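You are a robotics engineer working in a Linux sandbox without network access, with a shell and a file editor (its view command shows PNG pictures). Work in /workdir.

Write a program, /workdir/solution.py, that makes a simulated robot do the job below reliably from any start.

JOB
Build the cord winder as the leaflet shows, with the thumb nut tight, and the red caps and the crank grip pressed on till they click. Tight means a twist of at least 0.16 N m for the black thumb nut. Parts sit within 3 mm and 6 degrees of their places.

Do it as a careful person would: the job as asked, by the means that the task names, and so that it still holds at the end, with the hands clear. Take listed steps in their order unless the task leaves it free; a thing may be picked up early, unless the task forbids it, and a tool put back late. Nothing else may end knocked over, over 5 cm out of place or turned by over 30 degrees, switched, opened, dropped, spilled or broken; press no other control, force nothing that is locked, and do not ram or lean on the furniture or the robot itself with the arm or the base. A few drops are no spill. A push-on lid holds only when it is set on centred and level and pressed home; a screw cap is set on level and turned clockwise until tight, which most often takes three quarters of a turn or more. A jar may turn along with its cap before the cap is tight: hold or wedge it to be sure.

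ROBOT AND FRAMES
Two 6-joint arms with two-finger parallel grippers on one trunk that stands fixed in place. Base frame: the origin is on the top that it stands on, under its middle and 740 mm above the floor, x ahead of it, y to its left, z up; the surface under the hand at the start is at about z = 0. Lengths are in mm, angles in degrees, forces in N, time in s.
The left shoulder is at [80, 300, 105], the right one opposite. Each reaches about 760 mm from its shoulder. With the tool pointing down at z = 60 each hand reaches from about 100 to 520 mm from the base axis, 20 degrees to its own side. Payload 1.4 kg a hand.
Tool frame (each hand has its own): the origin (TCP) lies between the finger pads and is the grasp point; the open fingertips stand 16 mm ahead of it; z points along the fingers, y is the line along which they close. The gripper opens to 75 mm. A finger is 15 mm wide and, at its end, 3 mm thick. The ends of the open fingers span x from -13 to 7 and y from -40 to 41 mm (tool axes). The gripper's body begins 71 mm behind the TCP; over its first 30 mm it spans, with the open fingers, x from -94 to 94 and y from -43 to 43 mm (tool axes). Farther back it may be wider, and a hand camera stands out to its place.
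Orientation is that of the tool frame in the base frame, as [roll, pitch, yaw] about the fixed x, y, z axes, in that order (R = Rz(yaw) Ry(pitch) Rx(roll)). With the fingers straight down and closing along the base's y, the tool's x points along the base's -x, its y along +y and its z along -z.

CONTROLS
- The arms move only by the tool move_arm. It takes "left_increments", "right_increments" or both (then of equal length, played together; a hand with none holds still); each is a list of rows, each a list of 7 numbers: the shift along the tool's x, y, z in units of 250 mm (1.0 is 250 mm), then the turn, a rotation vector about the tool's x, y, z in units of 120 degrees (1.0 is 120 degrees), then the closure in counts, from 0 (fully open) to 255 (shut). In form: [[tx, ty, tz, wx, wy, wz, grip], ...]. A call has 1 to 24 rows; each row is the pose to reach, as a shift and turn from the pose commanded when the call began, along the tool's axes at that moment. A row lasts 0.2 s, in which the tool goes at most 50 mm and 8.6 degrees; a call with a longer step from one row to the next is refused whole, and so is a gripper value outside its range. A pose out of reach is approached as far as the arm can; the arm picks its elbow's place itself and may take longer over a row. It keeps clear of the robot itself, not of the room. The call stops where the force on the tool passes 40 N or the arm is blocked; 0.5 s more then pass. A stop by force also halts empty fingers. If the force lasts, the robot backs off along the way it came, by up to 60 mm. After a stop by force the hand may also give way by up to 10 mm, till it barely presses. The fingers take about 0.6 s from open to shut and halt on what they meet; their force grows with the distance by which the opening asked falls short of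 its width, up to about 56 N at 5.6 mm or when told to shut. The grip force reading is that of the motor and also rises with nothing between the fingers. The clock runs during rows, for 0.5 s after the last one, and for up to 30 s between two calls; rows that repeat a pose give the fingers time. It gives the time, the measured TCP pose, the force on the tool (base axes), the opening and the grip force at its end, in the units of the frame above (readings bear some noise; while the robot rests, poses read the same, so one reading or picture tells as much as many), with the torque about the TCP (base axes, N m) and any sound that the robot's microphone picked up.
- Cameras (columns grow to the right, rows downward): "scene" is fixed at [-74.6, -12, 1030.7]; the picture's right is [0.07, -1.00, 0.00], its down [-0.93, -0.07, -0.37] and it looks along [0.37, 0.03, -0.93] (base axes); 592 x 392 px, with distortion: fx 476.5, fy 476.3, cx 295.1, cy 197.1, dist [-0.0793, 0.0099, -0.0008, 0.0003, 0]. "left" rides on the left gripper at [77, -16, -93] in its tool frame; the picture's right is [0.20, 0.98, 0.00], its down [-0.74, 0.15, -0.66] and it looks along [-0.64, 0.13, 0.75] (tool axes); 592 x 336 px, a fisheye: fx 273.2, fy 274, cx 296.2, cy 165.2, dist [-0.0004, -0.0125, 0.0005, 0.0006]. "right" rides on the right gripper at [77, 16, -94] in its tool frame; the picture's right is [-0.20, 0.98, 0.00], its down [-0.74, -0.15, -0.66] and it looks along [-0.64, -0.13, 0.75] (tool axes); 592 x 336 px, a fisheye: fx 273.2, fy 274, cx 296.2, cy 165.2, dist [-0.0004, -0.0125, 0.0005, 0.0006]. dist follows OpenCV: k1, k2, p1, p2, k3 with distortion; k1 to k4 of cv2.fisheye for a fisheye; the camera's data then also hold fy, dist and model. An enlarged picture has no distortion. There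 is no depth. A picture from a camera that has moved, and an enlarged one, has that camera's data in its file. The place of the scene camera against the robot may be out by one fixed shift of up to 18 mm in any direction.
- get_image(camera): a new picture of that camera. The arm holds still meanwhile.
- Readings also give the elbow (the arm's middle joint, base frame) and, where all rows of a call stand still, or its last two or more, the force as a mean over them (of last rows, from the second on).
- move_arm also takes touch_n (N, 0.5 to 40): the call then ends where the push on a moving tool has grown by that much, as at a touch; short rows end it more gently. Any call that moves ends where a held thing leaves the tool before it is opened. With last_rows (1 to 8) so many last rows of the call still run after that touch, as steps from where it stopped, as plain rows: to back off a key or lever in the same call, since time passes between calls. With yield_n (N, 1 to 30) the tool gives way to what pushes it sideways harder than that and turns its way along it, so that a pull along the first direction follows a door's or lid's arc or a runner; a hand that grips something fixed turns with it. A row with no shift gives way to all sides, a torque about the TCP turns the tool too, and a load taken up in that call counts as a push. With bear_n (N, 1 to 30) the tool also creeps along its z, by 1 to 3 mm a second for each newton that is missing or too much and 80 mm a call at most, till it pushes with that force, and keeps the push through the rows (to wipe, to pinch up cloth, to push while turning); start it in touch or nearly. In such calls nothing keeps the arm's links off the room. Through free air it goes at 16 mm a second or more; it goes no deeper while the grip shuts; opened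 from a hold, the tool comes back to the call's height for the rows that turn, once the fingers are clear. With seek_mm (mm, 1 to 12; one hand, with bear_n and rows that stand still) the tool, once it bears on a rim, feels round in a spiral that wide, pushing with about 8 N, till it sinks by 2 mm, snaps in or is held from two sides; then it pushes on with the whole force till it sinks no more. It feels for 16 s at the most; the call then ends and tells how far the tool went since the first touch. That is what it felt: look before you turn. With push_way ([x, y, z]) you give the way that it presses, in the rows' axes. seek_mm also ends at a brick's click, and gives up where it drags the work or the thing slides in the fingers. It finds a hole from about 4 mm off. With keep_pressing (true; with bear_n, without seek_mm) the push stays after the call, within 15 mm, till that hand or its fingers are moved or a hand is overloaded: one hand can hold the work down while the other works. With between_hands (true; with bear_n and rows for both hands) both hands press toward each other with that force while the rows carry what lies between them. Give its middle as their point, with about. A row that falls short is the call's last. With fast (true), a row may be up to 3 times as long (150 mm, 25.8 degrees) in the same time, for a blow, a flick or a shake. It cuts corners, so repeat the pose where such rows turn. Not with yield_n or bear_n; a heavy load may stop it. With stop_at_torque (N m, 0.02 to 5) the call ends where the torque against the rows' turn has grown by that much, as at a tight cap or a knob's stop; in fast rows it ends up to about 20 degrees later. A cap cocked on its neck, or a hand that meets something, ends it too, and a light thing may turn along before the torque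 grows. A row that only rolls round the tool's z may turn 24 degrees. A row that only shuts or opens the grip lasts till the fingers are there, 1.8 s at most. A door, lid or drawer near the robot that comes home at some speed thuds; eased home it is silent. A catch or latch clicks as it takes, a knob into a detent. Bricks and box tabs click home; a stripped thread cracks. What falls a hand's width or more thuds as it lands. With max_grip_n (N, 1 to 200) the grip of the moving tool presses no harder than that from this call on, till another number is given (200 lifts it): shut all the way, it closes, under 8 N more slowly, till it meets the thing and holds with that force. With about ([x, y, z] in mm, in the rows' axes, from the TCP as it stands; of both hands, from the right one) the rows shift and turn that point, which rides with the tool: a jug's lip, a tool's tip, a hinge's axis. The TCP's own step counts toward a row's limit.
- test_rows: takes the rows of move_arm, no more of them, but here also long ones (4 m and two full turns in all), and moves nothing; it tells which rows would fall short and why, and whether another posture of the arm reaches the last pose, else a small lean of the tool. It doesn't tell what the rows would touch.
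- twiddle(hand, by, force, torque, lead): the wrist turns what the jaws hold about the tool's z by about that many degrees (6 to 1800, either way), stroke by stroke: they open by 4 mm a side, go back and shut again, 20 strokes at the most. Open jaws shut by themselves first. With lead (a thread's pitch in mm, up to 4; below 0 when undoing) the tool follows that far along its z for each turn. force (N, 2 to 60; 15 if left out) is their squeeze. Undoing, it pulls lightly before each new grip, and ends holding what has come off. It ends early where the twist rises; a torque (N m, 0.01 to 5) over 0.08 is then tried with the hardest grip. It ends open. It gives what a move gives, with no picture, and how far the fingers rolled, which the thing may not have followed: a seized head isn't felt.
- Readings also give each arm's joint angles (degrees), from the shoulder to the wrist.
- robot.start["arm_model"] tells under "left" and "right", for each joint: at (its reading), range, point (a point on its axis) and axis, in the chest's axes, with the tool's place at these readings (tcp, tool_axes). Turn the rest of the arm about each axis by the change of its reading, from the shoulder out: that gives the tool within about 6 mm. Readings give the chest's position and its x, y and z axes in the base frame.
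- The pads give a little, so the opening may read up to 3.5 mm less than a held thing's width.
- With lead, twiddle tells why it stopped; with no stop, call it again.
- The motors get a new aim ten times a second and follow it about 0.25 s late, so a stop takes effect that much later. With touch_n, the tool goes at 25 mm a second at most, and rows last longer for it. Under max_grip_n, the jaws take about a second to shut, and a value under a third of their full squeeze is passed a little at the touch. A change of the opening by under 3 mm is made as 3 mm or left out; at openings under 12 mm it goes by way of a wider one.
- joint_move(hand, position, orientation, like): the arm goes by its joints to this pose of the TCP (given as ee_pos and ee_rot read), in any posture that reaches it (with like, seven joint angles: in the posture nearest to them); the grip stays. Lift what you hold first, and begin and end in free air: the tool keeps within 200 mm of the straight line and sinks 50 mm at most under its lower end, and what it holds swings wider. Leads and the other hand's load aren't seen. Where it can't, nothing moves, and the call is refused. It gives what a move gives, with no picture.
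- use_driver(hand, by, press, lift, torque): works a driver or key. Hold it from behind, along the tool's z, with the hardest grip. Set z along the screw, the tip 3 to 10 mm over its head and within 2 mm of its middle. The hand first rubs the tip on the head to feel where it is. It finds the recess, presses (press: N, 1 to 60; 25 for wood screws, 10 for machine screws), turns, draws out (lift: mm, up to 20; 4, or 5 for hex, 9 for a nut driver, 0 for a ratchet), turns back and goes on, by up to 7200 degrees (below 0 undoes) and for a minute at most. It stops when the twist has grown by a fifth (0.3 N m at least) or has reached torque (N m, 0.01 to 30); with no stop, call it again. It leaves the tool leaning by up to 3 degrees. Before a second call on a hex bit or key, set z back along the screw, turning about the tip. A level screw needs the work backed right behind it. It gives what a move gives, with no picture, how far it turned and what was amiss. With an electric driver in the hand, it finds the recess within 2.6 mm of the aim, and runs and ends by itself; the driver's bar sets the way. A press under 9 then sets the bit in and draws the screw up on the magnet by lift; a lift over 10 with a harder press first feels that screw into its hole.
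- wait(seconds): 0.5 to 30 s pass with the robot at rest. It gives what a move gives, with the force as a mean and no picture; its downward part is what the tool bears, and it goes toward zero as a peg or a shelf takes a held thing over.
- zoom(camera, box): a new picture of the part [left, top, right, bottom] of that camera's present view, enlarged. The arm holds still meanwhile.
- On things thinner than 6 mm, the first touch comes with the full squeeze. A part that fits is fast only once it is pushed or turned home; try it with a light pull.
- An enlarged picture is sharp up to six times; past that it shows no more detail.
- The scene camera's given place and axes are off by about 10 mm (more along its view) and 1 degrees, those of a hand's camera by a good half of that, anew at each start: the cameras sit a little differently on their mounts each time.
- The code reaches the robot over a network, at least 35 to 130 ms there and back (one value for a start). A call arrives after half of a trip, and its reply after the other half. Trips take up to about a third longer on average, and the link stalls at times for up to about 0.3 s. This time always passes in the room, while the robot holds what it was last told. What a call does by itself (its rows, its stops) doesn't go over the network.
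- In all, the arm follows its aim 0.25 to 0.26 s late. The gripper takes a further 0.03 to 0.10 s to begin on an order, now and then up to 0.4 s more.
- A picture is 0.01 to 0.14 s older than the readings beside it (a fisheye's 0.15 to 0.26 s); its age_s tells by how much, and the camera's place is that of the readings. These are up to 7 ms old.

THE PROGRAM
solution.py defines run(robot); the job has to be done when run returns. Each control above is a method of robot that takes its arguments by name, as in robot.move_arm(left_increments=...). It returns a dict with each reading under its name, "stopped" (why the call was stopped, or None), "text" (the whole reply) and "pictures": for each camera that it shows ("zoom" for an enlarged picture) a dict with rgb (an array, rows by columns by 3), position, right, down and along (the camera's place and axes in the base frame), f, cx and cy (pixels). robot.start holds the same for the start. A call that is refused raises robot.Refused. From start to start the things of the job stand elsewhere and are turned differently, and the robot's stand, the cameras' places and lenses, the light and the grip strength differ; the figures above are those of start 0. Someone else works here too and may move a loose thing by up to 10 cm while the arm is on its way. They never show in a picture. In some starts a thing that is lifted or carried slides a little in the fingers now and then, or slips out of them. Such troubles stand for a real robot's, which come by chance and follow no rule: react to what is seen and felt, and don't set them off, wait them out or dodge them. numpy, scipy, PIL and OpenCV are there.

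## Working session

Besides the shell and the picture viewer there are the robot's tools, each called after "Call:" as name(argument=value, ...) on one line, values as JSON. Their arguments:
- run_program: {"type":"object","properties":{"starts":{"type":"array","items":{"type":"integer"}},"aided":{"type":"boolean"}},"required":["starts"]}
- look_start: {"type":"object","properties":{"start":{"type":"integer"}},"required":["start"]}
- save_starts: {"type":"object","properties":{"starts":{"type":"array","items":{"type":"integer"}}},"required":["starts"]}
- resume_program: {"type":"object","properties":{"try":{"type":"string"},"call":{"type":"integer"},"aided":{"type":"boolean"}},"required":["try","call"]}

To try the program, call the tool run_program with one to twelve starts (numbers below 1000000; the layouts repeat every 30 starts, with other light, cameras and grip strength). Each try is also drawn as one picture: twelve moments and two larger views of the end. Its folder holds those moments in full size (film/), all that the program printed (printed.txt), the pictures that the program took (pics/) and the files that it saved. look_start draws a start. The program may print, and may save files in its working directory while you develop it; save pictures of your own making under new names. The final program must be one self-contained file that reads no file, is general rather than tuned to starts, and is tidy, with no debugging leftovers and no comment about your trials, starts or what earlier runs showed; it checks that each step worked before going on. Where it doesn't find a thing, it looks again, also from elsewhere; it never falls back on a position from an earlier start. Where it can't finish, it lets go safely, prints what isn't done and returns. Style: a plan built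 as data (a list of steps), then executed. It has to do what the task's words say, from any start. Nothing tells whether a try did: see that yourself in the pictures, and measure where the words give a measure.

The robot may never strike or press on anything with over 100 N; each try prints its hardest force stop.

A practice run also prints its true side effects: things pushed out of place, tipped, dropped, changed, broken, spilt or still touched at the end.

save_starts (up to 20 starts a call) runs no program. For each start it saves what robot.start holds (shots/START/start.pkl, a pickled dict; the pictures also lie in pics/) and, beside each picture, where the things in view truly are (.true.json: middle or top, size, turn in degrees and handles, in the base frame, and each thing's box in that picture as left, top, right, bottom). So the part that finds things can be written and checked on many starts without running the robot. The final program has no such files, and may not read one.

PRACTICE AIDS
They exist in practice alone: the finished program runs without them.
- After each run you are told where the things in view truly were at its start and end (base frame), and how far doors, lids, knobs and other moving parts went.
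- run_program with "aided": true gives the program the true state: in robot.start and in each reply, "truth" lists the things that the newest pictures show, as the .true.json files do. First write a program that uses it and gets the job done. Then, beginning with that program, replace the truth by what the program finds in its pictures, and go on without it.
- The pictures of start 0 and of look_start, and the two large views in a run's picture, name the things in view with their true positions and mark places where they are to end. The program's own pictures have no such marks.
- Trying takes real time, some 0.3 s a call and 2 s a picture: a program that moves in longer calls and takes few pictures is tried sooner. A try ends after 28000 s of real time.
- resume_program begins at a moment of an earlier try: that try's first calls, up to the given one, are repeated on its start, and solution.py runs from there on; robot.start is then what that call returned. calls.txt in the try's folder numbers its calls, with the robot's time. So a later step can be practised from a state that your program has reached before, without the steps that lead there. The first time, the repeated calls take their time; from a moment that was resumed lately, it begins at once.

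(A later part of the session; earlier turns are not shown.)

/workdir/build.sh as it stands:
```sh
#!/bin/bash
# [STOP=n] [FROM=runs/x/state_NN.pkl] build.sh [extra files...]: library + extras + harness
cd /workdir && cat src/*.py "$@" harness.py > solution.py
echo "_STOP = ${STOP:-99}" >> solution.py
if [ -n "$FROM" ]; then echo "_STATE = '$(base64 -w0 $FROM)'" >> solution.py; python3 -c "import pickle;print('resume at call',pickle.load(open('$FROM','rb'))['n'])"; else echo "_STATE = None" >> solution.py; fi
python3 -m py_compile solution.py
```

```bash
cd /workdir && cat src/h_work.py
```

```text
# ------------------------------------------------------------------ taking a part and putting it down

def padded(body, margin):
    corners = body.corners()
    return np.vstack([corners + way * margin for way in np.vstack([np.eye(3), -np.eye(3)])])


def fine_fit(view, part, others, spread, reach, axes=np.eye(4)):
    """The fit of a part that is known to within reach."""
    others = view.near(part, others + view.hand)
    windows = narrowing(reach * view.scale(part.corners()).max())
    by_colour = windows if part.kind.colour not in ("white", "black") else []
    return Fit([(view, [part], others)], part.middle, spread, by_colour,
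               windows[len(by_colour):] + [5, 4, 3, 2.5, 2, 2], axes)


def locate(view, table, part, reach):
    """The pose of a loose part as the view shows it; the part is given up as lost if it doesn't."""
    others = table.bodies([part])
    seen = fit_resting(view, part, others, reach)
    fit = fine_fit(view, seen, others, [3, 3, 0.7, 0.3, 0.3, 3 if len(part.kind.marks) else 0.01], 1)
    dbg('sight', part.kind.name, (fit.move @ seen.pose - part.pose)[:3, 3], 'merit %.2f q %.2f' % (seen.merit, fit.quality))
    if seen.merit < FAIR_MERIT and fit.quality < 0.45:
        table.lose(part)
        raise Trouble(f"a {part.kind.name} isn't where it was")
    return fit.move @ seen.pose


def sight_loose(view, table, part, reach):
    """Brings a loose part's pose up to date; gives its foot as the arm sees it."""
    pose = locate(view, table, part, reach)
    moved = np.linalg.norm(pose[:2, 3] - part.pose[:2, 3])
    part.pose = shift(*pose[:2, 3], part.pose[2, 3]) @ spin(2, heading(pose[:2, 0]))
    if moved > 10:
        raise Trouble(f"the {part.kind.name} has been moved")
    return pose[:3, 3]


def check_neighbours(view, table, part):
    """Makes sure that the loose parts which the view shows around this one are still there."""
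    for other in table.parts:
        near = np.linalg.norm(other.middle - part.middle) < 130 and other is not part
        if near and not other.fitted and view.clarity(other, table.bodies([other])) > 1.4:
            locate(view, table, other, 12)


def centred(pose):
    """The nearest pose in the hand that the two flat pads allow: the axis midway between them."""
    turn = aligning(pose[:3, 2], unit(pose[:3, 2] * [1, 0, 1]))
    return motion(np.r_[0, -pose[1, 3], 0, turn], pose[:3, 3]) @ pose


def sight_held(arm, table, view):
    """Brings the pose of the part in the hand up to date; it may have slid."""
    load, tool, others = arm.load, arm.tool, table.bodies()
    if not arm.grips(load.kind):
        raise Trouble(f"the {load.kind.name} is no longer in the {arm.name} hand")
    start = tool @ centred(load.pose)
    best = 0.0, start
    for drop, reach in ((0, 0.5), (0, 1), (0, 2.5), (4, 4), (8, 4), (13, 4)):
        part = Part(load.kind, tool @ centred(inverse(tool) @ shift(z=-drop) @ start))
        fit = fine_fit(view, part, others, [2 * reach, 0.3, 2 * reach, 0.4, 3 * reach, 0.4], reach, tool)
        if fit.quality > best[0] + 0.03:
            best = fit.quality, fit.move @ part.pose
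        if best[0] > 0.85 * load.merit:
            break
    dbg('held', 'q %.2f' % best[0], (drop, reach), 'change', _step(inverse(tool) @ best[1] @ inverse(load.pose), load.pose[:3, 3]), 'at', (inverse(tool) @ best[1])[:3, 3], 'lean %.1f' % lean(best[1]), 'w', arm.opening)
    if best[0] < 0.3:
        raise Trouble(f"the {load.kind.name} can't be made out in the {arm.name} hand")
    load.merit, load.pose = best[0], inverse(tool) @ best[1]


def pick(grasp, table):
    arm, part, kind = grasp.arm, grasp.part, grasp.part.kind

    def tool_for(foot, back):
        return grasp_pose(foot, kind, grasp.pick_bearing, grasp.tilt) @ shift(z=-back)

    travel(arm, table, tool_for(part.pose[:3, 3], HOVER))
    arm.set_opening(kind.width + PICK_PLAY, max_grip_n=200)
    view = arm.view(WIDE_BOX)
    foot = sight_loose(view, table, part, 20)
    check_neighbours(view, table, part)
    arm.line(tool_for(foot, 16))
    foot = sight_loose(arm.view_of(padded(part, 5)), table, part, 5)
    arm.settle(tool_for(foot, 0), 1.8, 3)
    arm.set_opening(0)
    dbg('closed', arm.opening, arm.tool[:3, 3] - tool_for(foot, 0)[:3, 3])
    if not arm.grips(kind):
        arm.set_opening(kind.width + PICK_PLAY)
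        table.lose(part)
        raise Trouble(f"the {arm.name} hand didn't get hold of the {kind.name}")
    table.parts.remove(part)
    arm.load = Part(kind, inverse(arm.tool) @ shift(z=foot[2] - part.pose[2, 3]) @ part.pose)
    arm.line(shift(z=25) @ arm.tool)
    sight_held(arm, table, arm.view_of(padded(arm.load.moved(arm.tool), 6)))


def upright_tool(load, foot, bearing):
    """The tool, facing along the bearing, with which the load is upright with its foot at that point."""
    tool = hand_pose((0, 0, 0), bearing, 0)
    held = tool @ load.pose
    return motion(np.r_[foot - held[:3, 3], aligning(held[:3, 2], UP)], held[:3, 3]) @ tool


def put_down(arm, table):
    """Stands the part in the hand on a free place of the table."""
    load, cloud = arm.load, table.cloud()
    opening = load.kind.width + PICK_PLAY
    places = np.array([(x, y, 0.0) for x in range(-100, 200, 15) for y in range(-310, 390, 15)])
    room = cKDTree(cloud[:, :2]).query(places[:, :2])[0] - load.kind.radius
    merits = np.minimum(room, 60) - 0.2 * np.abs(np.linalg.norm(places[:, :2] - arm.foot, axis=1) - 330)
    for foot in places[np.argsort(-merits)][:40]:
        rating, bearing = best_bearing(arm.bearing_to(foot), lambda bearing: ease(
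            arm, [upright_tool(load, foot + UP * z, bearing) for z in (0, 30)], opening, cloud))
        if rating > -8:
            break
    else:
        raise Trouble(f"there is no free place for the {load.kind.name}")
    travel(arm, table, upright_tool(load, foot + UP * 25, bearing))
    arm.line(upright_tool(load, foot - UP * 3, bearing), pace=4, free=False)
    arm.relax()
    pose, arm.load = arm.tool @ load.pose, None
    dbg('put down', load.kind.name, pose[:3, 3], 'lean %.1f' % lean(pose))
    table.parts.append(Part(load.kind, shift(*pose[:2, 3]) @ spin(2, heading(pose[:2, 0]))))
    arm.set_opening(opening)
    arm.line(shift(z=15) @ arm.tool @ shift(z=-20))


# ------------------------------------------------------------------ putting a part on its post

def sight_fixture(arm, table, step, view, reach, turns=(0,)):
    """Ties the arm's frame to the winder, where the view shows it well, and notes how the reel is
    turned; the search for that starts from each of the turns."""
    reel, end = table.reel(), step.pose(table, step.top)[:3, 3]
    windows = narrowing(reach * view.scale(end))
    rounds = windows, windows[-2:] + [5, 4, 3, 2.5, 2, 2]

    def shots(targets, but):
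        others = view.hand + ([arm.load.moved(arm.tool)] if arm.load else []) + table.bodies(but + [table.leaflet])
        return [(view, targets, others)]

    def fit_all(turn):
        rest = [table.plate] + [part for part in table.parts if part.fitted and part not in reel]
        targets = rest + [part.moved(about_shaft(turn)) for part in reel]
        return Fit(shots(targets, rest + reel), end, reach * np.array([1, 1, 1, 0.15, 0.15, 0.15]), *rounds)

    fit, turn = max(((fit_all(turn), turn) for turn in (turns if reel else (0,))),
                    key=lambda pair: pair[0].quality + 0.04 * (pair[1] == 0))
    dbg('fixture', 'q %.2f n %d' % (fit.quality, fit.count), _step(fit.move, end), 'turn', turn)
    if fit.quality < 0.4 or fit.count < 40:
        return
    table.turn_reel(turn)
    arm.correct(inverse(fit.move), view)
    if reel:
        axis, play = np.r_[SHAFT, end[2]], 0.4 if step.carrier else 0.01
        fit = Fit(shots(reel, reel), axis, [play, play, play, play, play, reach], *rounds)
        turn = math.degrees(step_of(fit.move, axis)[5])
        dbg('   reel q %.2f' % fit.quality, _step(fit.move, axis))
        table.turn_reel(turn)
        arm.correct(about_shaft(turn) @ inverse(fit.move), view)


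REEL_TURNS = range(-30, 31, 5)


def sight_on_post(arm, table, step, part):
    """Finds at what height the part is on its post; it is given up as lost if no look shows it there."""
    for swing in (None, 25, -25):
        if swing:
            travel(arm, table, lookout(arm, part.middle, swing, 25, 215))
        yaw = heading((inverse(step.pose(table, 0)) @ part.pose)[:2, 0])
        view = arm.view(WIDE_BOX) if swing else arm.view_of(padded(part, 25))
        sight_fixture(arm, table, step, view, 3, REEL_TURNS if swing else (0,))
        best, known = (0.35, None), carry(inverse(step.pose(table, 0)), part.pose[:3, 3])[2]
        for height in [known, *np.arange(step.seat, step.top + 2, 4)]:
            guess = Part(part.kind, step.pose(table, height) @ spin(2, yaw))
            fit = fine_fit(view, guess, table.bodies([part]), [0.5, 0.5, 3, 1, 1, 2], 2.5)
            if fit.quality > best[0] + 0.03:
                best = fit.quality, height + step_of(fit.move, guess.middle)[2]
            if best[0] > 0.65:
                break
        dbg('SEATED', step.name, 'q %.2f' % best[0], None if best[1] is None else '%+.1f' % (best[1] - step.seat))
        if best[1] is not None:
            part.pose = step.pose(table, best[1]) @ spin(2, yaw)
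            return best[1]
    table.lose(part)
    raise Trouble(f"the {part.kind.name} isn't on its post")


class Fitting:
    """Takes a part and brings it onto its post."""

    def __init__(self, arms, table, step, attempt):
        grasp = choose_grasp(arms, table, step, attempt)
        dbg('STEP', step.name, grasp.arm.name, grasp.part.pose[:2, 3], 'tilt', grasp.tilt, 'bearings %.0f %.0f' % (grasp.pick_bearing, wrap(grasp.place_bearing)), 'rating %.1f' % grasp.rating)
        self.arm, self.bearing, self.table, self.step = grasp.arm, grasp.place_bearing, table, step
        make_room(arms, table, self.arm)
        pick(grasp, table)
        travel(self.arm, table, self.tool_for(step.top + ABOVE))
        view = self.arm.view(WIDE_BOX)
        sight_held(self.arm, table, view)
        sight_fixture(self.arm, table, step, view, 3, REEL_TURNS)
        self.arm.heard = ""

    @property
    def foot(self):
        return carry(self.arm.tool, self.arm.load.pose[:3, 3])

    @property
    def height(self):
        return self.foot[2] - self.step.pose(self.table, 0)[2, 3]

    @property
    def clicked(self):
        return "snap" in self.arm.heard or "click" in self.arm.heard

    def tool_for(self, height):
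        """The tool, near the planned bearing, with which the part is upright at this height."""
        load, foot = self.arm.load, self.step.pose(self.table, height)[:3, 3]
        tool = upright_tool(load, foot, self.bearing)
        if not len(load.kind.marks):
            return tool
        askew = wrap(heading((tool @ load.pose)[:2, 0]) - wanted_yaw(self.table, load.kind), 60)
        return upright_tool(load, foot, self.bearing - askew)

    def look(self):
        arm, end = self.arm, self.step.pose(self.table, self.step.top)
        below = carry(end, [(x, y, -45) for x, y in around(25)])
        view = arm.view_of(np.vstack([padded(arm.load.moved(arm.tool), 4), below]))
        sight_held(arm, self.table, view)
        sight_fixture(arm, self.table, self.step, view, 1.5)

    def centre(self, gate, aside, within):
        """Nudges the wrist till a turn of the shoulder alone would take the part's foot through the gate."""
        for tries_left in range(6, -1, -1):
            self.look()
            target = self.step.pose(self.table, gate)[:3, 3] + carry(spin(2, self.bearing), (*aside, 0))
            slopes = self.arm.slopes(self.foot)[:, [1, 3, 4]]
            turns = np.linalg.solve(slopes, target - self.foot)
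            misses = (np.abs(turns) * np.linalg.norm(slopes, axis=0))[1:]
            dbg('miss', misses * np.sign(turns[1:]), 'gap %.1f' % (self.height - gate))
            if np.linalg.norm(misses) < within + 0.05 * (6 - tries_left) or not tries_left:
                return
            if misses.max() > 4 or self.height < gate + 1.5:
                self.arm.line(self.tool_for(gate + GAP + max(gate + 1.5 - self.height, 0)), pace=5)
            else:
                self.arm.nudge(np.r_[0, 0, 0, turns[1:] * (misses > 0.6 * within), 0])

    def pass_gate(self, gate, within):
        """Lowers the part through a height where it may catch; tries again, a little aside, if it does."""
        through = gate - min(5.5, 0.7 * (gate - self.step.seat))
        for aside in ((0, 0), (0, 0), (1.5, 0), (-1.5, 0), (0, 1.5), (0, -1.5), (3, 0), (-3, 0)):
            self.arm.line(self.tool_for(gate + GAP), pace=6)
            self.centre(gate, within * np.array(aside), within)
            for depth in (self.height - gate + 9, 4):
                self.arm.plunge(self.foot, depth)
                dbg('PLUNGE', self.step.name, gate, self.foot - self.step.pose(self.table, gate)[:3, 3], 'F', self.arm.reply[self.arm.name + '_force'], 'BLOCKED' * int(self.height > through))
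                if self.height < through:
                    return
        raise Trouble(f"the {self.step.kind.name} doesn't go onto its post")

    def lower(self, height):
        """Takes the part down to the height, with a light push if it lags."""
        for beyond in (1, 6, 12):
            self.arm.line(self.tool_for(height - beyond), pace=4, free=False)
            dbg('lowered to seat%+.1f: %+.1f' % (height - beyond - self.step.seat, self.height - self.step.seat), (self.foot - self.step.pose(self.table, 0)[:3, 3])[:2], 'F', self.arm.reply[self.arm.name + '_force'], 'w', self.arm.opening)
            if self.height < height + 2.5:
                return

    def press(self):
        """Pushes the part straight down, harder and harder, till it clicks."""
        start = self.foot
        for force in range(8, 33, 4):
            if self.clicked:
                return
            self.arm.push(self.foot, np.r_[0.4 * (start - self.foot)[:2], -force])
            dbg('pressed', force, '%+.1f' % (self.height - self.step.seat), (self.foot - start)[:2], 'F', self.arm.reply[self.arm.name + '_force'], 'lean %.1f' % lean(self.arm.tool @ self.arm.load.pose))

    def let_go(self):
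        """Opens the hand and lifts it; gives the part, which should now be on its seat."""
        arm, step, table = self.arm, self.step, self.table
        arm.relax()
        held, above = arm.tool @ arm.load.pose, self.tool_for(step.top + ABOVE)
        if step.carrier:
            dragged = wrap(heading(held[:2, 3] - SHAFT) - heading(step.pose(table, 0)[:2, 3] - SHAFT))
            table.turn_reel(dragged if abs(dragged) > 2.5 else 0)
        yaw = wrap(heading(held[:2, 0]), 60 if step.kind is ORANGE else 360)
        part = Part(step.kind, shift(*step.pose(table, step.seat)[:3, 3]) @ spin(2, yaw))
        arm.load = None
        table.parts.append(part)
        arm.set_opening(step.kind.width + RELEASE_PLAY)
        arm.line(shift(z=above[2, 3] - arm.tool[2, 3]) @ arm.tool)
        return part


def put_on(arms, table, step, attempt, pressed=False):
    """Puts a part on its post and makes sure that it sits on its seat."""
    fitting = Fitting(arms, table, step, attempt)
    try:
        for gate, within in step.gates:
            fitting.pass_gate(gate, within)
        fitting.lower(lowest_hold(step))
        if pressed:
            fitting.press()
    except Trouble:
        if fitting.arm.grips(step.kind):
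            raise
    part = fitting.let_go()
    above = sight_on_post(fitting.arm, table, step, part) - step.seat
    if above > 2.5:
        raise Trouble(f"the {step.kind.name} hangs {above:.0f} mm above its seat")
    if pressed and not fitting.clicked:
        raise Trouble(f"the {step.kind.name} hasn't clicked")
    part.pose = shift(z=-above) @ part.pose
    part.steps.append(step)


def click_on(arms, table, step, attempt):
    put_on(arms, table, step, attempt, pressed=True)


# ------------------------------------------------------------------ turning the nut

PITCH = 1.25
NUT_OPENING = NUT.width + RELEASE_PLAY + 2
RUNNING_GRIP, RUNNING_TORQUE, TIGHT_TORQUE = 14.0, 0.15, 0.28


class Spanner:
    """Turns the nut about the shaft in strokes of one hand."""

    def __init__(self, arm, table, nut):
        self.arm, self.nut, self.own = arm, nut, arm.bearing_to(nut.middle)
        cloud = table.cloud([nut])

        def stroke_for(tilt):
            self.tilt = tilt
            ends = [next((swing for swing in np.arange(7, 80, 7.0)
                          if ease(arm, [self.tool_for(way * swing)], NUT_OPENING, cloud) < -8), 84) - 7
                    for way in (1, -1)]
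            return np.arange(ends[0], -ends[1] - 1, -7.0)

        self.stroke = stroke_for(max((20, 27, 15, 34), key=lambda tilt: len(stroke_for(tilt))))
        dbg('stroke', self.tilt, self.stroke[0], self.stroke[-1])

    def tool_for(self, swing):
        return grasp_pose(self.nut.pose[:3, 3], NUT, self.own + swing, self.tilt)

    @property
    def swing(self):
        return wrap(heading(-self.arm.tool[:2, 0]) - self.own)

    def turn(self, swings, squeeze, torque):
        """One stroke from a new grip; tells how far it went and whether the twist rose by the torque."""
        arm = self.arm
        back = np.linspace(self.swing, swings[0], int(abs(self.swing - swings[0]) / 7) + 2)[1:]
        arm.follow([arm.joints_for(self.tool_for(swing)) for swing in back], 45)
        arm.set_opening(0, max_grip_n=squeeze)
        try:
            if not arm.grips(NUT):
                raise Trouble("the hand doesn't get hold of the thumb nut")
            way = [arm.joints_for(shift(z=-2) @ self.tool_for(swing)) for swing in swings[1:]]
            stopped = not arm.follow(way, 45, free=False, stop_at_torque=torque)
            went = swings[0] - self.swing
            dbg('turned by %.0f' % went, stopped, arm.reply[arm.name + '_torque'], arm.opening)
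            arm.relax()
        finally:
            arm.set_opening(NUT_OPENING)
        return went, stopped

    def run_down(self, seat):
        """Turns the nut clockwise till a hard grip can't turn it on; tells whether it came to that."""
        for _ in range(int(3000 / np.ptp(self.stroke))):
            went, stopped = self.turn(self.stroke, RUNNING_GRIP, RUNNING_TORQUE)
            self.nut.pose[2, 3] = max(seat, self.nut.pose[2, 3] - PITCH * went / 360)
            while stopped:
                went, stopped = self.turn(np.arange(21, -22, -2.0), 200, TIGHT_TORQUE)
                if stopped and went < 9:
                    return True
        return False


def tighten(arms, table, step, attempt):
    """Screws the nut down and makes sure that it is tight on its seat."""
    nut = table.fitted(NUT)[0]
    arm = min(arms, key=lambda arm: np.linalg.norm(arm.tool[:3, 3] - nut.middle))
    spanner = Spanner(arm, table, nut)
    make_room(arms, table, arm)
    travel(arm, table, shift(z=30) @ spanner.tool_for(0))
    arm.set_opening(NUT_OPENING)
    start = sight_on_post(arm, table, step, nut)
    arm.line(shift(z=30) @ spanner.tool_for(0))
    arm.line(spanner.tool_for(0))
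    tight = spanner.run_down(step.seat)
    arm.line(shift(z=30) @ arm.tool)
    arm.line(shift(z=30) @ spanner.tool_for(0))
    height = sight_on_post(arm, table, step, nut)
    if not tight and height > max(start - 1, step.seat + 6):
        nut.steps.clear()
        raise Trouble("the thumb nut doesn't take the thread")
    if not tight or height > step.seat + 2:
        raise Trouble("the thumb nut isn't tight on its seat")
    nut.steps.append(step)


# ------------------------------------------------------------------ the plan

PIN_GATES = [(PIN_TOP, 0.7)]
SHAFT_GATES = [(SHAFT_TOP, 1.5), (126.7, 1.3)]
THREAD_GATES = [(SHAFT_TOP, 0.7)]
PLAN = [
    *[Step(f"grey roller {n}", put_on, ROLLER, None, at, PIN_GATES, 46.4) for n, at in enumerate(PINS, 1)],
    *[Step(f"red cap {n}", click_on, CAP, None, at, PIN_GATES, 76.9) for n, at in enumerate(PINS, 1)],
    Step("lower white ring", put_on, RING, None, SHAFT, SHAFT_GATES, 20.4),
    Step("orange disc", put_on, ORANGE, None, SHAFT, SHAFT_GATES, 30.4),
    *[Step(f"blue peg {n}", put_on, PEG, ORANGE, at, [(STUD_TOP, 0.8)], 8.0)
      for n, at in enumerate(sorted(STUDS, key=lambda at: at[1] - at[0]), 1)],
    Step("yellow disc", put_on, YELLOW, None, SHAFT, SHAFT_GATES, 88.4),
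    Step("upper white ring", put_on, RING, None, SHAFT, SHAFT_GATES, 116.4),
    Step("thumb nut on the shaft", put_on, NUT, None, SHAFT, THREAD_GATES, 134.3),
    Step("thumb nut tight", tighten, NUT, None, SHAFT, THREAD_GATES, 126.7),
    Step("green crank grip", click_on, GRIP, YELLOW, CRANK, [(CRANK_TOP, 0.7)], 8.5),
]


def undone(table):
    return [step for step in PLAN if not any(step in part.steps for part in table.parts)]


def empty_hands(arms, table):
    """Puts down what the hands still hold, and notes where they lost what they don't."""
    for arm in arms:
        if arm.load and arm.grips(arm.load.kind):
            arm.relax()
            put_down(arm, table)
        elif arm.load:
            dbg('LOST', arm.load.kind.name, arm.tool[:3, 3], arm.robot.get_image(camera="scene") and '')
            arm.load = None
            table.hints.append(arm.tool[:3, 3] * [1, 1, 0])


def execute(arms, table, mishaps):
    """Does the plan's steps in their order; one that fails is tried again, up to a point."""
    attempts = dict.fromkeys(PLAN, 0)
    while undone(table) and max(attempts.values()) < len(MANNERS):
        step = undone(table)[0]
        dbg(_save(arms, table, PLAN.index(step)))
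        try:
            empty_hands(arms, table)
            find_missing(arms, table)
            step.action(arms, table, step, attempts[step])
        except mishaps as trouble:
            dbg('TROUBLE', trouble, '' if isinstance(trouble, Trouble) else _tb.format_exc())
            print(f"{step.name}: {trouble}")
            attempts[step] += 1


def stand_clear(arms, table, mishaps):
    for arm in arms:
        try:
            empty_hands([arm], table)
            park(arm, table)
        except mishaps as trouble:
            print(f"The {arm.name} hand can't stand clear: {trouble}")


def run(robot):
    arms, table = [Arm(robot, name) for name in SIDES], Table()
    mishaps = (Trouble, robot.Refused, ValueError)
    try:
        survey(arms, table)
    except mishaps as trouble:
        print(f"Nothing is built: {trouble}")
        return
    execute(arms, table, mishaps)
    stand_clear(arms, table, mishaps)
    left = [step.name for step in undone(table)]
    print("Not done: " + ", ".join(left) if left else "The cord winder is built.")
```

```bash
cd /workdir && cat src/c_vision.py && cat dev.py show.py ms.py && ./build.sh && echo built
```

```text
# ------------------------------------------------------------------ pictures

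def ramp(values, zero, one):
    return np.clip((values - zero) / (one - zero), 0, 1)


# How much a pixel looks like each colour, from the logarithms of its red and blue over its
# green and of its brightness, all against the grey of the table.
COLOURS = {
    "red": lambda r, b, v: ramp(r, 0.4, 0.9) * ramp(b, -0.6, -0.35),
    "orange": lambda r, b, v: ramp(r, 0.25, 0.4) * ramp(b, -0.4, -0.75),
    "yellow": lambda r, b, v: ramp(r, 0.42, 0.3) * ramp(r, -0.25, -0.1) * ramp(b, -0.45, -0.9),
    "blue": lambda r, b, v: ramp(b, 0.2, 0.45) * ramp(r, -0.1, -0.3),
    "green": lambda r, b, v: ramp(r, -0.45, -0.7) * ramp(b, -0.33, -0.5),
    "plate": lambda r, b, v: ramp(r, -0.1, -0.24) * ramp(b, 0.1, 0.0) * ramp(b, -0.65, -0.45),
    "white": lambda r, b, v: ramp(v, 0.04, 0.16) * ramp(np.hypot(r, b), 0.3, 0.2),
    "grey": lambda r, b, v: ramp(v, -0.15, -0.35) * ramp(v, -1.7, -1.3) * ramp(np.hypot(r, b), 0.3, 0.18),
    "black": lambda r, b, v: ramp(v, -0.6, -1.0) * ramp(np.hypot(r, b), 0.4, 0.25),
}


def table_grey(rgb):
    """The logarithm of the table's colour in a picture that shows much of it."""
    logs = np.log(rgb[::4, ::4].reshape(-1, 3) + 4.0)
    plain = logs[(np.ptp(logs, axis=1) < 0.3) & (logs[:, 1] > math.log(70))]
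    return np.median(plain, axis=0)


def sample(image, pixels):
    """The image at an array of (column, row) places."""
    flat = np.nan_to_num(pixels.reshape(-1, 2)).astype(np.float32)
    padded = np.resize(flat, (len(flat) // 512 + 1, 512, 2))
    values = cv2.remap(image, padded, None, cv2.INTER_LINEAR, borderMode=cv2.BORDER_REPLICATE)
    return values.reshape(-1, *image.shape[2:])[:len(flat)].reshape(pixels.shape[:-1] + image.shape[2:])


class View:
    """An enlarged picture, the pose of its camera and the bodies of the hand that carries it."""

    def __init__(self, picture, camera, hand, grey):
        self.image = cv2.GaussianBlur(picture["rgb"].astype(np.float32), (0, 0), 0.8)
        self.focal, self.middle = picture["f"], np.array([picture["cx"], picture["cy"]])
        self.size = np.array(self.image.shape[1::-1])
        self.camera, self.hand, self.grey, self.maps = camera, hand, grey, {}

    def local(self, points):
        return (points - self.camera[:3, 3]) @ self.camera[:3, :3]

    def project(self, points):
        local = self.local(points)
        return self.focal * local[..., :2] / np.maximum(local[..., 2:], 1e-3) + self.middle

    def rays(self, pixels):
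        flat = (np.atleast_2d(pixels) - self.middle) / self.focal
        return unit(np.c_[flat, np.ones(len(flat))] @ self.camera[:3, :3].T)

    def shows(self, pixels, border=0):
        return np.all((pixels > border) & (pixels < self.size - 1 - border), axis=-1)

    def scale(self, points):
        """Pixels to a millimetre at these points; none behind the camera."""
        depth = self.local(points)[..., 2]
        return self.focal / np.maximum(depth, 20) * (depth > 20)

    def near(self, body, others, reach=10.0):
        """Those of the others that may lie before or behind the body, or within reach of that."""
        def box(corners, margin):
            pixels = self.project(corners)
            return pixels.min(0) - margin, pixels.max(0) + margin

        low, high = box(body.corners(), reach * self.scale(body.pose[:3, 3]))
        boxes = [box(other.corners(), 0) for other in others]
        return [other for other, (first, last) in zip(others, boxes) if np.all((first < high) & (last > low))]

    def clarity(self, body, others):
        """How well the view shows the body: its scale, lessened by what is hidden or out of the picture."""
        points = body.cloud()
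        points = points[::len(points) // 60 + 1]
        pixels = self.project(points)
        if not self.shows(pixels).any():
            return 0.0
        reach = self.cast(self.near(body, others + self.hand), pixels)[0]
        seen = self.shows(pixels, 4) & (reach > np.linalg.norm(points - self.camera[:3, 3], axis=1) - 3)
        return self.scale(points).mean() * seen.mean() ** 4

    def colour(self, name):
        """For each pixel, how much it looks like the named colour (0 to 1)."""
        if name not in self.maps:
            logs = np.log(self.image + 4) - self.grey
            red, blue, value = logs[..., 0] - logs[..., 1], logs[..., 2] - logs[..., 1], logs[..., 1]
            if name in ("white", "grey"):
                value = value - self.shade(value, np.hypot(red, blue))
            self.maps[name] = COLOURS[name](red, blue, value).astype(np.float32)
        return self.maps[name]

    def shade(self, value, tint):
        """The slowly changing brightness of the bare table."""
        bare = ((tint < 0.1) & (value > -0.45) & (value < 0.2))[::8, ::8].astype(np.float32)
        width = max(6.0, self.focal / 80)
        total = cv2.GaussianBlur(bare * value[::8, ::8].astype(np.float32), (0, 0), width)
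        return cv2.resize(total / (cv2.GaussianBlur(bare, (0, 0), width) + 0.02), tuple(self.size))

    def cover(self, bodies, grow=0):
        """A mask of the pixels that the bodies take up."""
        mask = np.zeros(self.image.shape[:2], np.uint8)
        for body in bodies:
            for solid in body.solids:
                points = carry(body.pose, solid.points)
                points = points[self.local(points)[:, 2] > 5]
                if len(points) > 2:
                    corners = np.clip(self.project(points), -20000, 20000).round().astype(np.int32)
                    cv2.fillConvexPoly(mask, cv2.convexHull(corners), 1)
        return cv2.dilate(mask, np.ones((2 * grow + 1, 2 * grow + 1), np.uint8))

    def cast(self, bodies, pixels):
        """For each pixel, the distance to the first solid behind it and that solid's number."""
        rays = self.rays(pixels)
        reach, owner, number = np.full(len(rays), np.inf), np.full(len(rays), -1), 0
        for body in bodies:
            origin, turned = carry(inverse(body.pose), self.camera[:3, 3]), rays @ body.pose[:3, :3]
            for solid in body.solids:
                run = solid.entry(origin, turned) - (2.5 if solid.colour == "hole" else 0)
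                owner[run < reach] = number
                reach = np.minimum(reach, run)
                number += 1
        return reach, owner


class Outline:
    """Places on the edges of the targets that a view should show, with their outward normals."""

    def __init__(self, view, targets, others, gap=4.0):
        solids = [(body, solid) for body in targets + others for solid in body.solids]
        own = sum(len(body.solids) for body in targets)
        rows = np.vstack([np.empty((0, 8))] + [self.trace(view, body, solid, number, gap)
                                               for number, (body, solid) in enumerate(solids[:own])
                                               if solid.colour])
        rows = rows[view.shows(view.project(rows[:, :3]), 4) & (view.local(rows[:, :3])[:, 2] > 10)]
        pixels, normals = view.project(rows[:, :3]), rows[:, 3:5]
        reach, owner = view.cast(targets + others, np.vstack([pixels - normals, pixels + 2 * normals]))
        colours = np.array([solid.colour or "" for _, solid in solids] + ["none"])
        inner, outer = colours[owner].reshape(2, -1)
        behind = reach[len(rows):] - np.linalg.norm(rows[:, :3] - view.camera[:3, 3], axis=1)
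        crease = (rows[:, 6] > 0) & (owner[len(rows):] == rows[:, 5])
        border = (behind > 2) | ((inner != outer) & (behind > -3) & (owner[len(rows):] < own))
        keep = (owner[:len(rows)] == rows[:, 5]) & (crease | ((rows[:, 6] == 0) & border))
        self.points, self.normals, self.pixels = rows[keep, :3], normals[keep], pixels[keep]
        self.solid, self.edge = rows[keep, 5].astype(int), rows[keep, 7]
        self.inner, self.outer = inner[keep], outer[keep]

    @staticmethod
    def trace(view, body, solid, number, gap):
        eye = carry(inverse(body.pose), view.camera[:3, 3])
        facing = (solid.faces[:, :3] @ eye + solid.faces[:, 3] > 0)[solid.edge_faces]
        crease = facing.all(1)
        chosen = np.flatnonzero((facing[:, 0] != facing[:, 1]) | (crease & solid.creased))
        first, second = solid.points[solid.edges[chosen].T]
        across = np.cross(unit(first - eye), unit(second - eye))
        lengths = view.focal * np.linalg.norm(across, axis=1)
        starts = np.r_[0, np.cumsum(lengths)]
        marks = np.arange(gap / 2, starts[-1], gap)
        edge = np.searchsorted(starts, marks) - 1
        along = (marks - starts[edge]) / lengths[edge]
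        points = first[edge] + (second - first)[edge] * along[:, None]
        outward = across[edge] * np.sign(np.sum(across[edge] * (points - solid.centre), axis=1))[:, None]
        normals = unit((outward @ body.pose[:3, :3].T @ view.camera[:3, :3])[:, :2])
        return np.c_[carry(body.pose, points), normals, np.full(len(marks), number),
                     crease[chosen][edge], chosen[edge] + along]

    def profiles(self, image, steps):
        """The image along each normal, averaged a little along the edge."""
        lines = self.pixels[:, None] + self.normals[:, None] * steps[:, None]
        tangents = (self.normals[:, ::-1] * [-1, 1])[:, None]
        return sum(sample(image, lines + tangents * side) for side in (-1.5, 0, 1.5)) / 3

    def offsets(self, view, window, by_colour):
        """How far out the picture's edge lies at each place, and whether one was found there."""
        pitch = max(0.5, window / 12)
        steps = np.arange(-round(window / pitch) - 2, round(window / pitch) + 3) * pitch
        if by_colour:
            strength = np.zeros((len(self.pixels), len(steps) - 4))
            for name in set(self.inner) & set(COLOURS):
                chosen = (self.inner == name) & (self.outer != name)
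                level = self.profiles(view.colour(name), steps)[chosen]
                strength[chosen] = level[:, :-4] - level[:, 4:]
            least = 0.2
        else:
            level = self.profiles(view.image, steps)
            strength = np.linalg.norm(level[:, 4:] - level[:, :-4], axis=2)
            least = 3.0 + 0.02 * level.mean(axis=(1, 2))
        steps = steps[2:-2]
        before, at, after = strength[:, :-2], strength[:, 1:-1], strength[:, 2:]
        merit = np.where((at >= before) & (at > after), at * np.exp(-(steps[1:-1] / window) ** 2), 0)
        best = np.arange(len(merit)), merit.argmax(1)
        bend = np.minimum(before[best] - 2 * at[best] + after[best], -1e-6)
        fine = np.clip(0.5 * (before[best] - after[best]) / bend, -0.5, 0.5)
        return steps[1:-1][best[1]] + fine * pitch, (merit[best] > 0) & (at[best] > least)

    def gradients(self, view):
        """Pixels along each normal for a millimetre's shift of its place."""
        local = view.local(self.points)
        away = -np.sum(self.normals * local[:, :2], axis=1) / local[:, 2]
        return (view.focal / local[:, 2:] * np.c_[self.normals, away]) @ view.camera[:3, :3].T


def narrowing(widest):
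    """Windows for the rounds of a fit, from the widest down to a few pixels."""
    return [widest * 0.64 ** k for k in range(8) if widest * 0.64 ** k > 4]


class Fit:
    """The rigid move that brings targets onto their edges in one or more views.

    shots: (view, targets, others) each; spread: how far the move about centre may go (mm for
    the shift, degrees for the turn); windows: pixels searched in each round, first by colour
    and then by contrast; axes: a pose along whose axes the spread is given.
    """

    def __init__(self, shots, centre, spread, colour_windows=(), windows=(5, 4, 3, 2.5, 2, 2), axes=np.eye(4)):
        self.centre, self.move = centre, np.eye(4)
        turned = np.kron(np.eye(2), axes[:3, :3])
        prior = turned @ np.diag(1 / np.r_[spread[:3], np.radians(spread[3:])] ** 2) @ turned.T
        rounds = [(window, True) for window in colour_windows] + [(window, False) for window in windows]
        for window, by_colour in rounds:
            slopes, offsets, found, noise = self.measure(shots, window, by_colour)
            step, pull = np.zeros(6), prior @ step_of(self.move, centre)
            for limit in window * np.array([1.2, 0.9, 0.7]):
                misfit = offsets - slopes @ step
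                weights = found * np.clip(1 - (misfit / limit) ** 2, 0, 1) ** 2 / noise ** 2
                self.information = slopes.T @ (slopes * weights[:, None])
                step = np.linalg.solve(self.information + prior, slopes.T @ (weights * offsets) - pull)
            self.move = motion(step, carry(self.move, centre)) @ self.move
        self.matched = found & (np.abs(offsets - slopes @ step) < 1.2 * noise)
        self.count = len(found)
        self.quality = self.matched.sum() / (self.count + 5.0)

    def measure(self, shots, window, by_colour):
        columns, self.outlines = [], []
        for view, targets, others in shots:
            outline = Outline(view, [body.moved(self.move) for body in targets], others)
            gradients = outline.gradients(view)
            slopes = np.c_[gradients, np.cross(outline.points - carry(self.move, self.centre), gradients)]
            noise = np.hypot(0.3 * window, 0.06 * np.linalg.norm(gradients, axis=1))
            columns.append((slopes, *outline.offsets(view, window, by_colour), noise))
            self.outlines.append(outline)
        return [np.concatenate(column) for column in zip(*columns)]


def search(view, targets, others, centre, reach, level):
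    """The shift, within reach, at which the targets best match the view in edges and colour.

    With level the shift is horizontal, else square to the line of sight.
    """
    outline = Outline(view, targets, others)
    if len(outline.pixels) < 12:
        return np.eye(4)
    scale = view.focal / view.local(centre)[2]
    coarse = max(1, round(np.ptp(outline.pixels, axis=0).max() / 60))
    half = int(reach * scale / coarse) + 1

    def shrunk(image):
        image = image[:view.size[1] // coarse * coarse, :view.size[0] // coarse * coarse]
        return cv2.resize(image, None, fx=1 / coarse, fy=1 / coarse, interpolation=cv2.INTER_AREA)

    hidden = shrunk(view.cover(view.hand, coarse).astype(np.float32)) > 0

    def total(image, pixels):
        image = cv2.copyMakeBorder(np.where(hidden, 0.3, image), *[half + 4] * 4, cv2.BORDER_CONSTANT, value=0.3)
        cells = np.round((pixels + 0.5) / coarse - 0.5).astype(int) + 4
        return sum(image[y:y + 2 * half + 1, x:x + 2 * half + 1] for x, y in cells)

    logs = shrunk(np.log(view.image + 12))
    across, down = cv2.Sobel(logs, -1, 1, 0) / 8, cv2.Sobel(logs, -1, 0, 1) / 8
    slopes = [np.linalg.norm(math.cos(angle) * across + math.sin(angle) * down, axis=2)
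              for angle in np.arange(6) * math.pi / 6]
    facing = np.round(np.arctan2(outline.normals[:, 1], outline.normals[:, 0]) * 6 / math.pi).astype(int) % 6
    score = np.zeros((2 * half + 1, 2 * half + 1))
    for k in range(6):
        edges = np.tanh(np.maximum(slopes[k] - 0.7 * slopes[k - 3], 0) / 0.06)
        score += total(edges + cv2.dilate(edges, np.ones((3, 3))), outline.pixels[facing == k])
    for name in set(outline.inner) & set(COLOURS):
        chosen = (outline.inner == name) & (outline.outer != name)
        colour, inward = shrunk(view.colour(name)), 2.5 * coarse * outline.normals[chosen]
        score += 1.5 * total(colour, outline.pixels[chosen] - inward)
        score += total(1 - colour, outline.pixels[chosen] + inward)
    row, column = np.unravel_index(score.argmax(), score.shape)
    ray = view.rays(view.project(centre) + coarse * np.array([column - half, row - half]))[0]
    offset = centre - view.camera[:3, 3]
    run = offset[2] / min(ray[2], -0.05) if level else np.linalg.norm(offset)
    return shift(*(run * ray - offset))
import glob,pickle,json,sys,time,os
for _f in sorted(glob.glob('/workdir/src/*.py')): exec(compile(open(_f).read(),_f,'exec'))
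from PIL import Image
np.set_printoptions(precision=2,suppress=True,linewidth=200)
def draw(v,o=None,m=None,size=None):
    im=np.clip(v.image,0,255).astype(np.uint8).copy()
    if o is not None:
        for k,u in enumerate(o.pixels): cv2.circle(im,tuple(np.round(u*16).astype(int)),14,(255,0,255) if m is None or m[k] else (0,255,255),-1,cv2.LINE_AA,4)
    im=im[::-1,::-1].copy()
    return im if size is None else cv2.resize(im,(size,size),interpolation=cv2.INTER_AREA)
def drawfit(F,shots,size=None):
    out=[];k=0
    for (v,_,_),o in zip(shots,F.outlines): out.append(draw(v,o,F.matched[k:k+len(o.pixels)],size)); k+=len(o.pixels)
    return out
def sheet(ims,cols=4,path='/workdir/tmp/a.png'):
    ims=list(ims)
    while len(ims)%cols: ims.append(ims[0]*0)
    Image.fromarray(np.vstack([np.hstack(ims[k:k+cols]) for k in range(0,len(ims),cols)])).save(path)
class Fake:
    def __init__(s,start): s.start=pickle.load(open(f'/workdir/shots/{start}/start.pkl','rb')); s.queue=[]
    def move_arm(s,**k): return s.queue[0]['read']
    def zoom(s,**k): return {'pictures':{'zoom':s.queue.pop(0)['pic']}}
def records(run):
    out=[]
    with open(glob.glob(f'/workdir/runs/{run}*/rec.pkl')[0],'rb') as f:
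        while True:
            try: out.append(pickle.load(f))
            except EOFError: return out
def decode(r):
    r=dict(r)
    if r.get('pictures'): r['pictures']={k:{**p,'rgb':cv2.imdecode(np.frombuffer(p['rgb'],np.uint8),1) if isinstance(p['rgb'],bytes) else p['rgb']} for k,p in r['pictures'].items()}
    return r
class End(BaseException): pass
class Replay:
    class Refused(Exception): pass
    def __init__(s,run,stop=None): s.rec=records(run); s.start=s.rec[0][2]; s.n=0; s.t=0; s.stop=stop or len(s.rec)-1; s.truth=None
    def __getattr__(s,name):
        def call(**kw):
            if s.n>=s.stop: raise End()
            s.n+=1; nm,k,r=s.rec[s.n]
            if nm!=name: print('replay diverges at',s.n,nm,name); raise End()
            s.t=r.get('t',s.t); return decode(r)
        return call
def dbg(*a): print(*a)
def loadviews(s,D=[]):
    if not D: D.append(pickle.load(open('/workdir/tmp/views.pkl','rb')))
    return [View(pic,cam,fingers(tool,0)+[Body(PALM,tool)],grey) for n,q,pic,cam,tool,grey in D[0][s]['views']]
def _step(move, centre):
    s = step_of(move, centre); return '%s %s' % (s[:3], np.degrees(s[3:]))
class Dummy:
    def test_rows(s,**k): return {'text':''}
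def load_state(path):
    S=pickle.load(open(path,'rb')); arms=[]; table=Table(); robot=Dummy()
    for name,d in zip(SIDES,S['arms']):
        robot.start={**d['reply'],'pictures':{name:{**d['lens'],'rgb':np.full(d['lens']['rgb'],128,np.uint8)}}}
        a=Arm(robot,name); a.__dict__.update({k:v for k,v in d.items() if k!='lens'}); a.set_mount(a.mount); a.set_calibration(a.calibration); arms.append(a)
    table.plate=Body(PLATE,np.eye(4)); table.leaflet=Body(LEAFLET,S['leaflet']) if S['leaflet'] is not None else None
    for k,pose,fitted in S['parts']:
        p=Part(KINDS[k],pose); p.steps=[PLAN[t] for t in fitted] if isinstance(fitted,list) else [PLAN[0]]*fitted; table.parts.append(p)
    return arms,table
def view_at(R,n,arm):
    k=n-1
    while R[k][0]!='move_arm': k-=1
    arm.reply=R[k][2]; tool=arm.tool
    return View(decode(R[n][2])['pictures']['zoom'],tool@arm.mount,fingers(tool,arm.opening)+[Body(PALM,tool)],arm.grey)
# show.py run first last [size] [cols]: the pictures of calls first..last with the last fits drawn in
exec(open('/workdir/dev.py').read())
run=sys.argv[1]; a,b=int(sys.argv[2]),int(sys.argv[3]); size=int(sys.argv[4]) if len(sys.argv)>4 else 300; cols=int(sys.argv[5]) if len(sys.argv)>5 else 1800//size
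R=records(run); d=glob.glob(f'/workdir/runs/{run}*')[0]; F={}
n0=int(open(d+'/out.txt').readline()[1:].split()[0]) if not os.path.exists(d+'/state_00.pkl') or open(d+'/out.txt').readline().count('state') else 0
with open(d+'/fits.pkl','rb') as f:
    while True:
        try: n,px,m=pickle.load(f); F.setdefault(n,[]).append((px,m))
        except EOFError: break
ims=[]
for n,(name,kw,r) in enumerate(R):
    n+=n0
    if a<=n<=b and name in('zoom','get_image'):
        im=list(decode(r)['pictures'].values())[0]['rgb'].copy()
        if not os.environ.get('RAW'):
          for px,m in F.get(n,[])[-2:]:
            for u,k in zip(px,m): cv2.circle(im,tuple(np.round(u*16).astype(int)),16,(255,0,255) if k else (0,255,255),-1,cv2.LINE_AA,4)
        im=cv2.resize(im[::-1,::-1],(size,size),interpolation=cv2.INTER_AREA); cv2.putText(im,str(n),(4,16),0,.5,(255,255,0),1,cv2.LINE_AA); ims.append(im)
sheet(ims,min(cols,len(ims)))
# ms.py size cols run:call[,call..] ...: chosen pictures of several runs with the last fits drawn in
exec(open('/workdir/dev.py').read())
size,cols=int(sys.argv[1]),int(sys.argv[2]); ims=[]
for spec in sys.argv[3:]:
    run,calls=spec.split(':'); R=records(run); d=glob.glob(f'/workdir/runs/{run}*')[0]; F={}
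    n0=int(open(d+'/out.txt').readline()[1:].split()[0]) if not os.path.exists(d+'/state_00.pkl') or open(d+'/out.txt').readline().count('state') else 0
    with open(d+'/fits.pkl','rb') as f:
        while True:
            try: n,px,m=pickle.load(f); F.setdefault(n,[]).append((px,m))
            except EOFError: break
    for n in map(int,calls.split(',')):
        im=list(decode(R[n-n0][2])['pictures'].values())[0]['rgb'].copy()
        if not os.environ.get('RAW'):
          for px,m in F.get(n,[])[-int(os.environ.get('K',3)):]:
            for u,k in zip(px,m): cv2.circle(im,tuple(np.round(u*16).astype(int)),16,(255,0,255) if k else (0,255,255),-1,cv2.LINE_AA,4)
        im=cv2.resize(im[::-1,::-1],(size,size),interpolation=cv2.INTER_AREA); cv2.putText(im,f'{run}:{n}',(4,16),0,.5,(255,255,0),1,cv2.LINE_AA); ims.append(im)
sheet(ims,min(cols,len(ims)))
built
```

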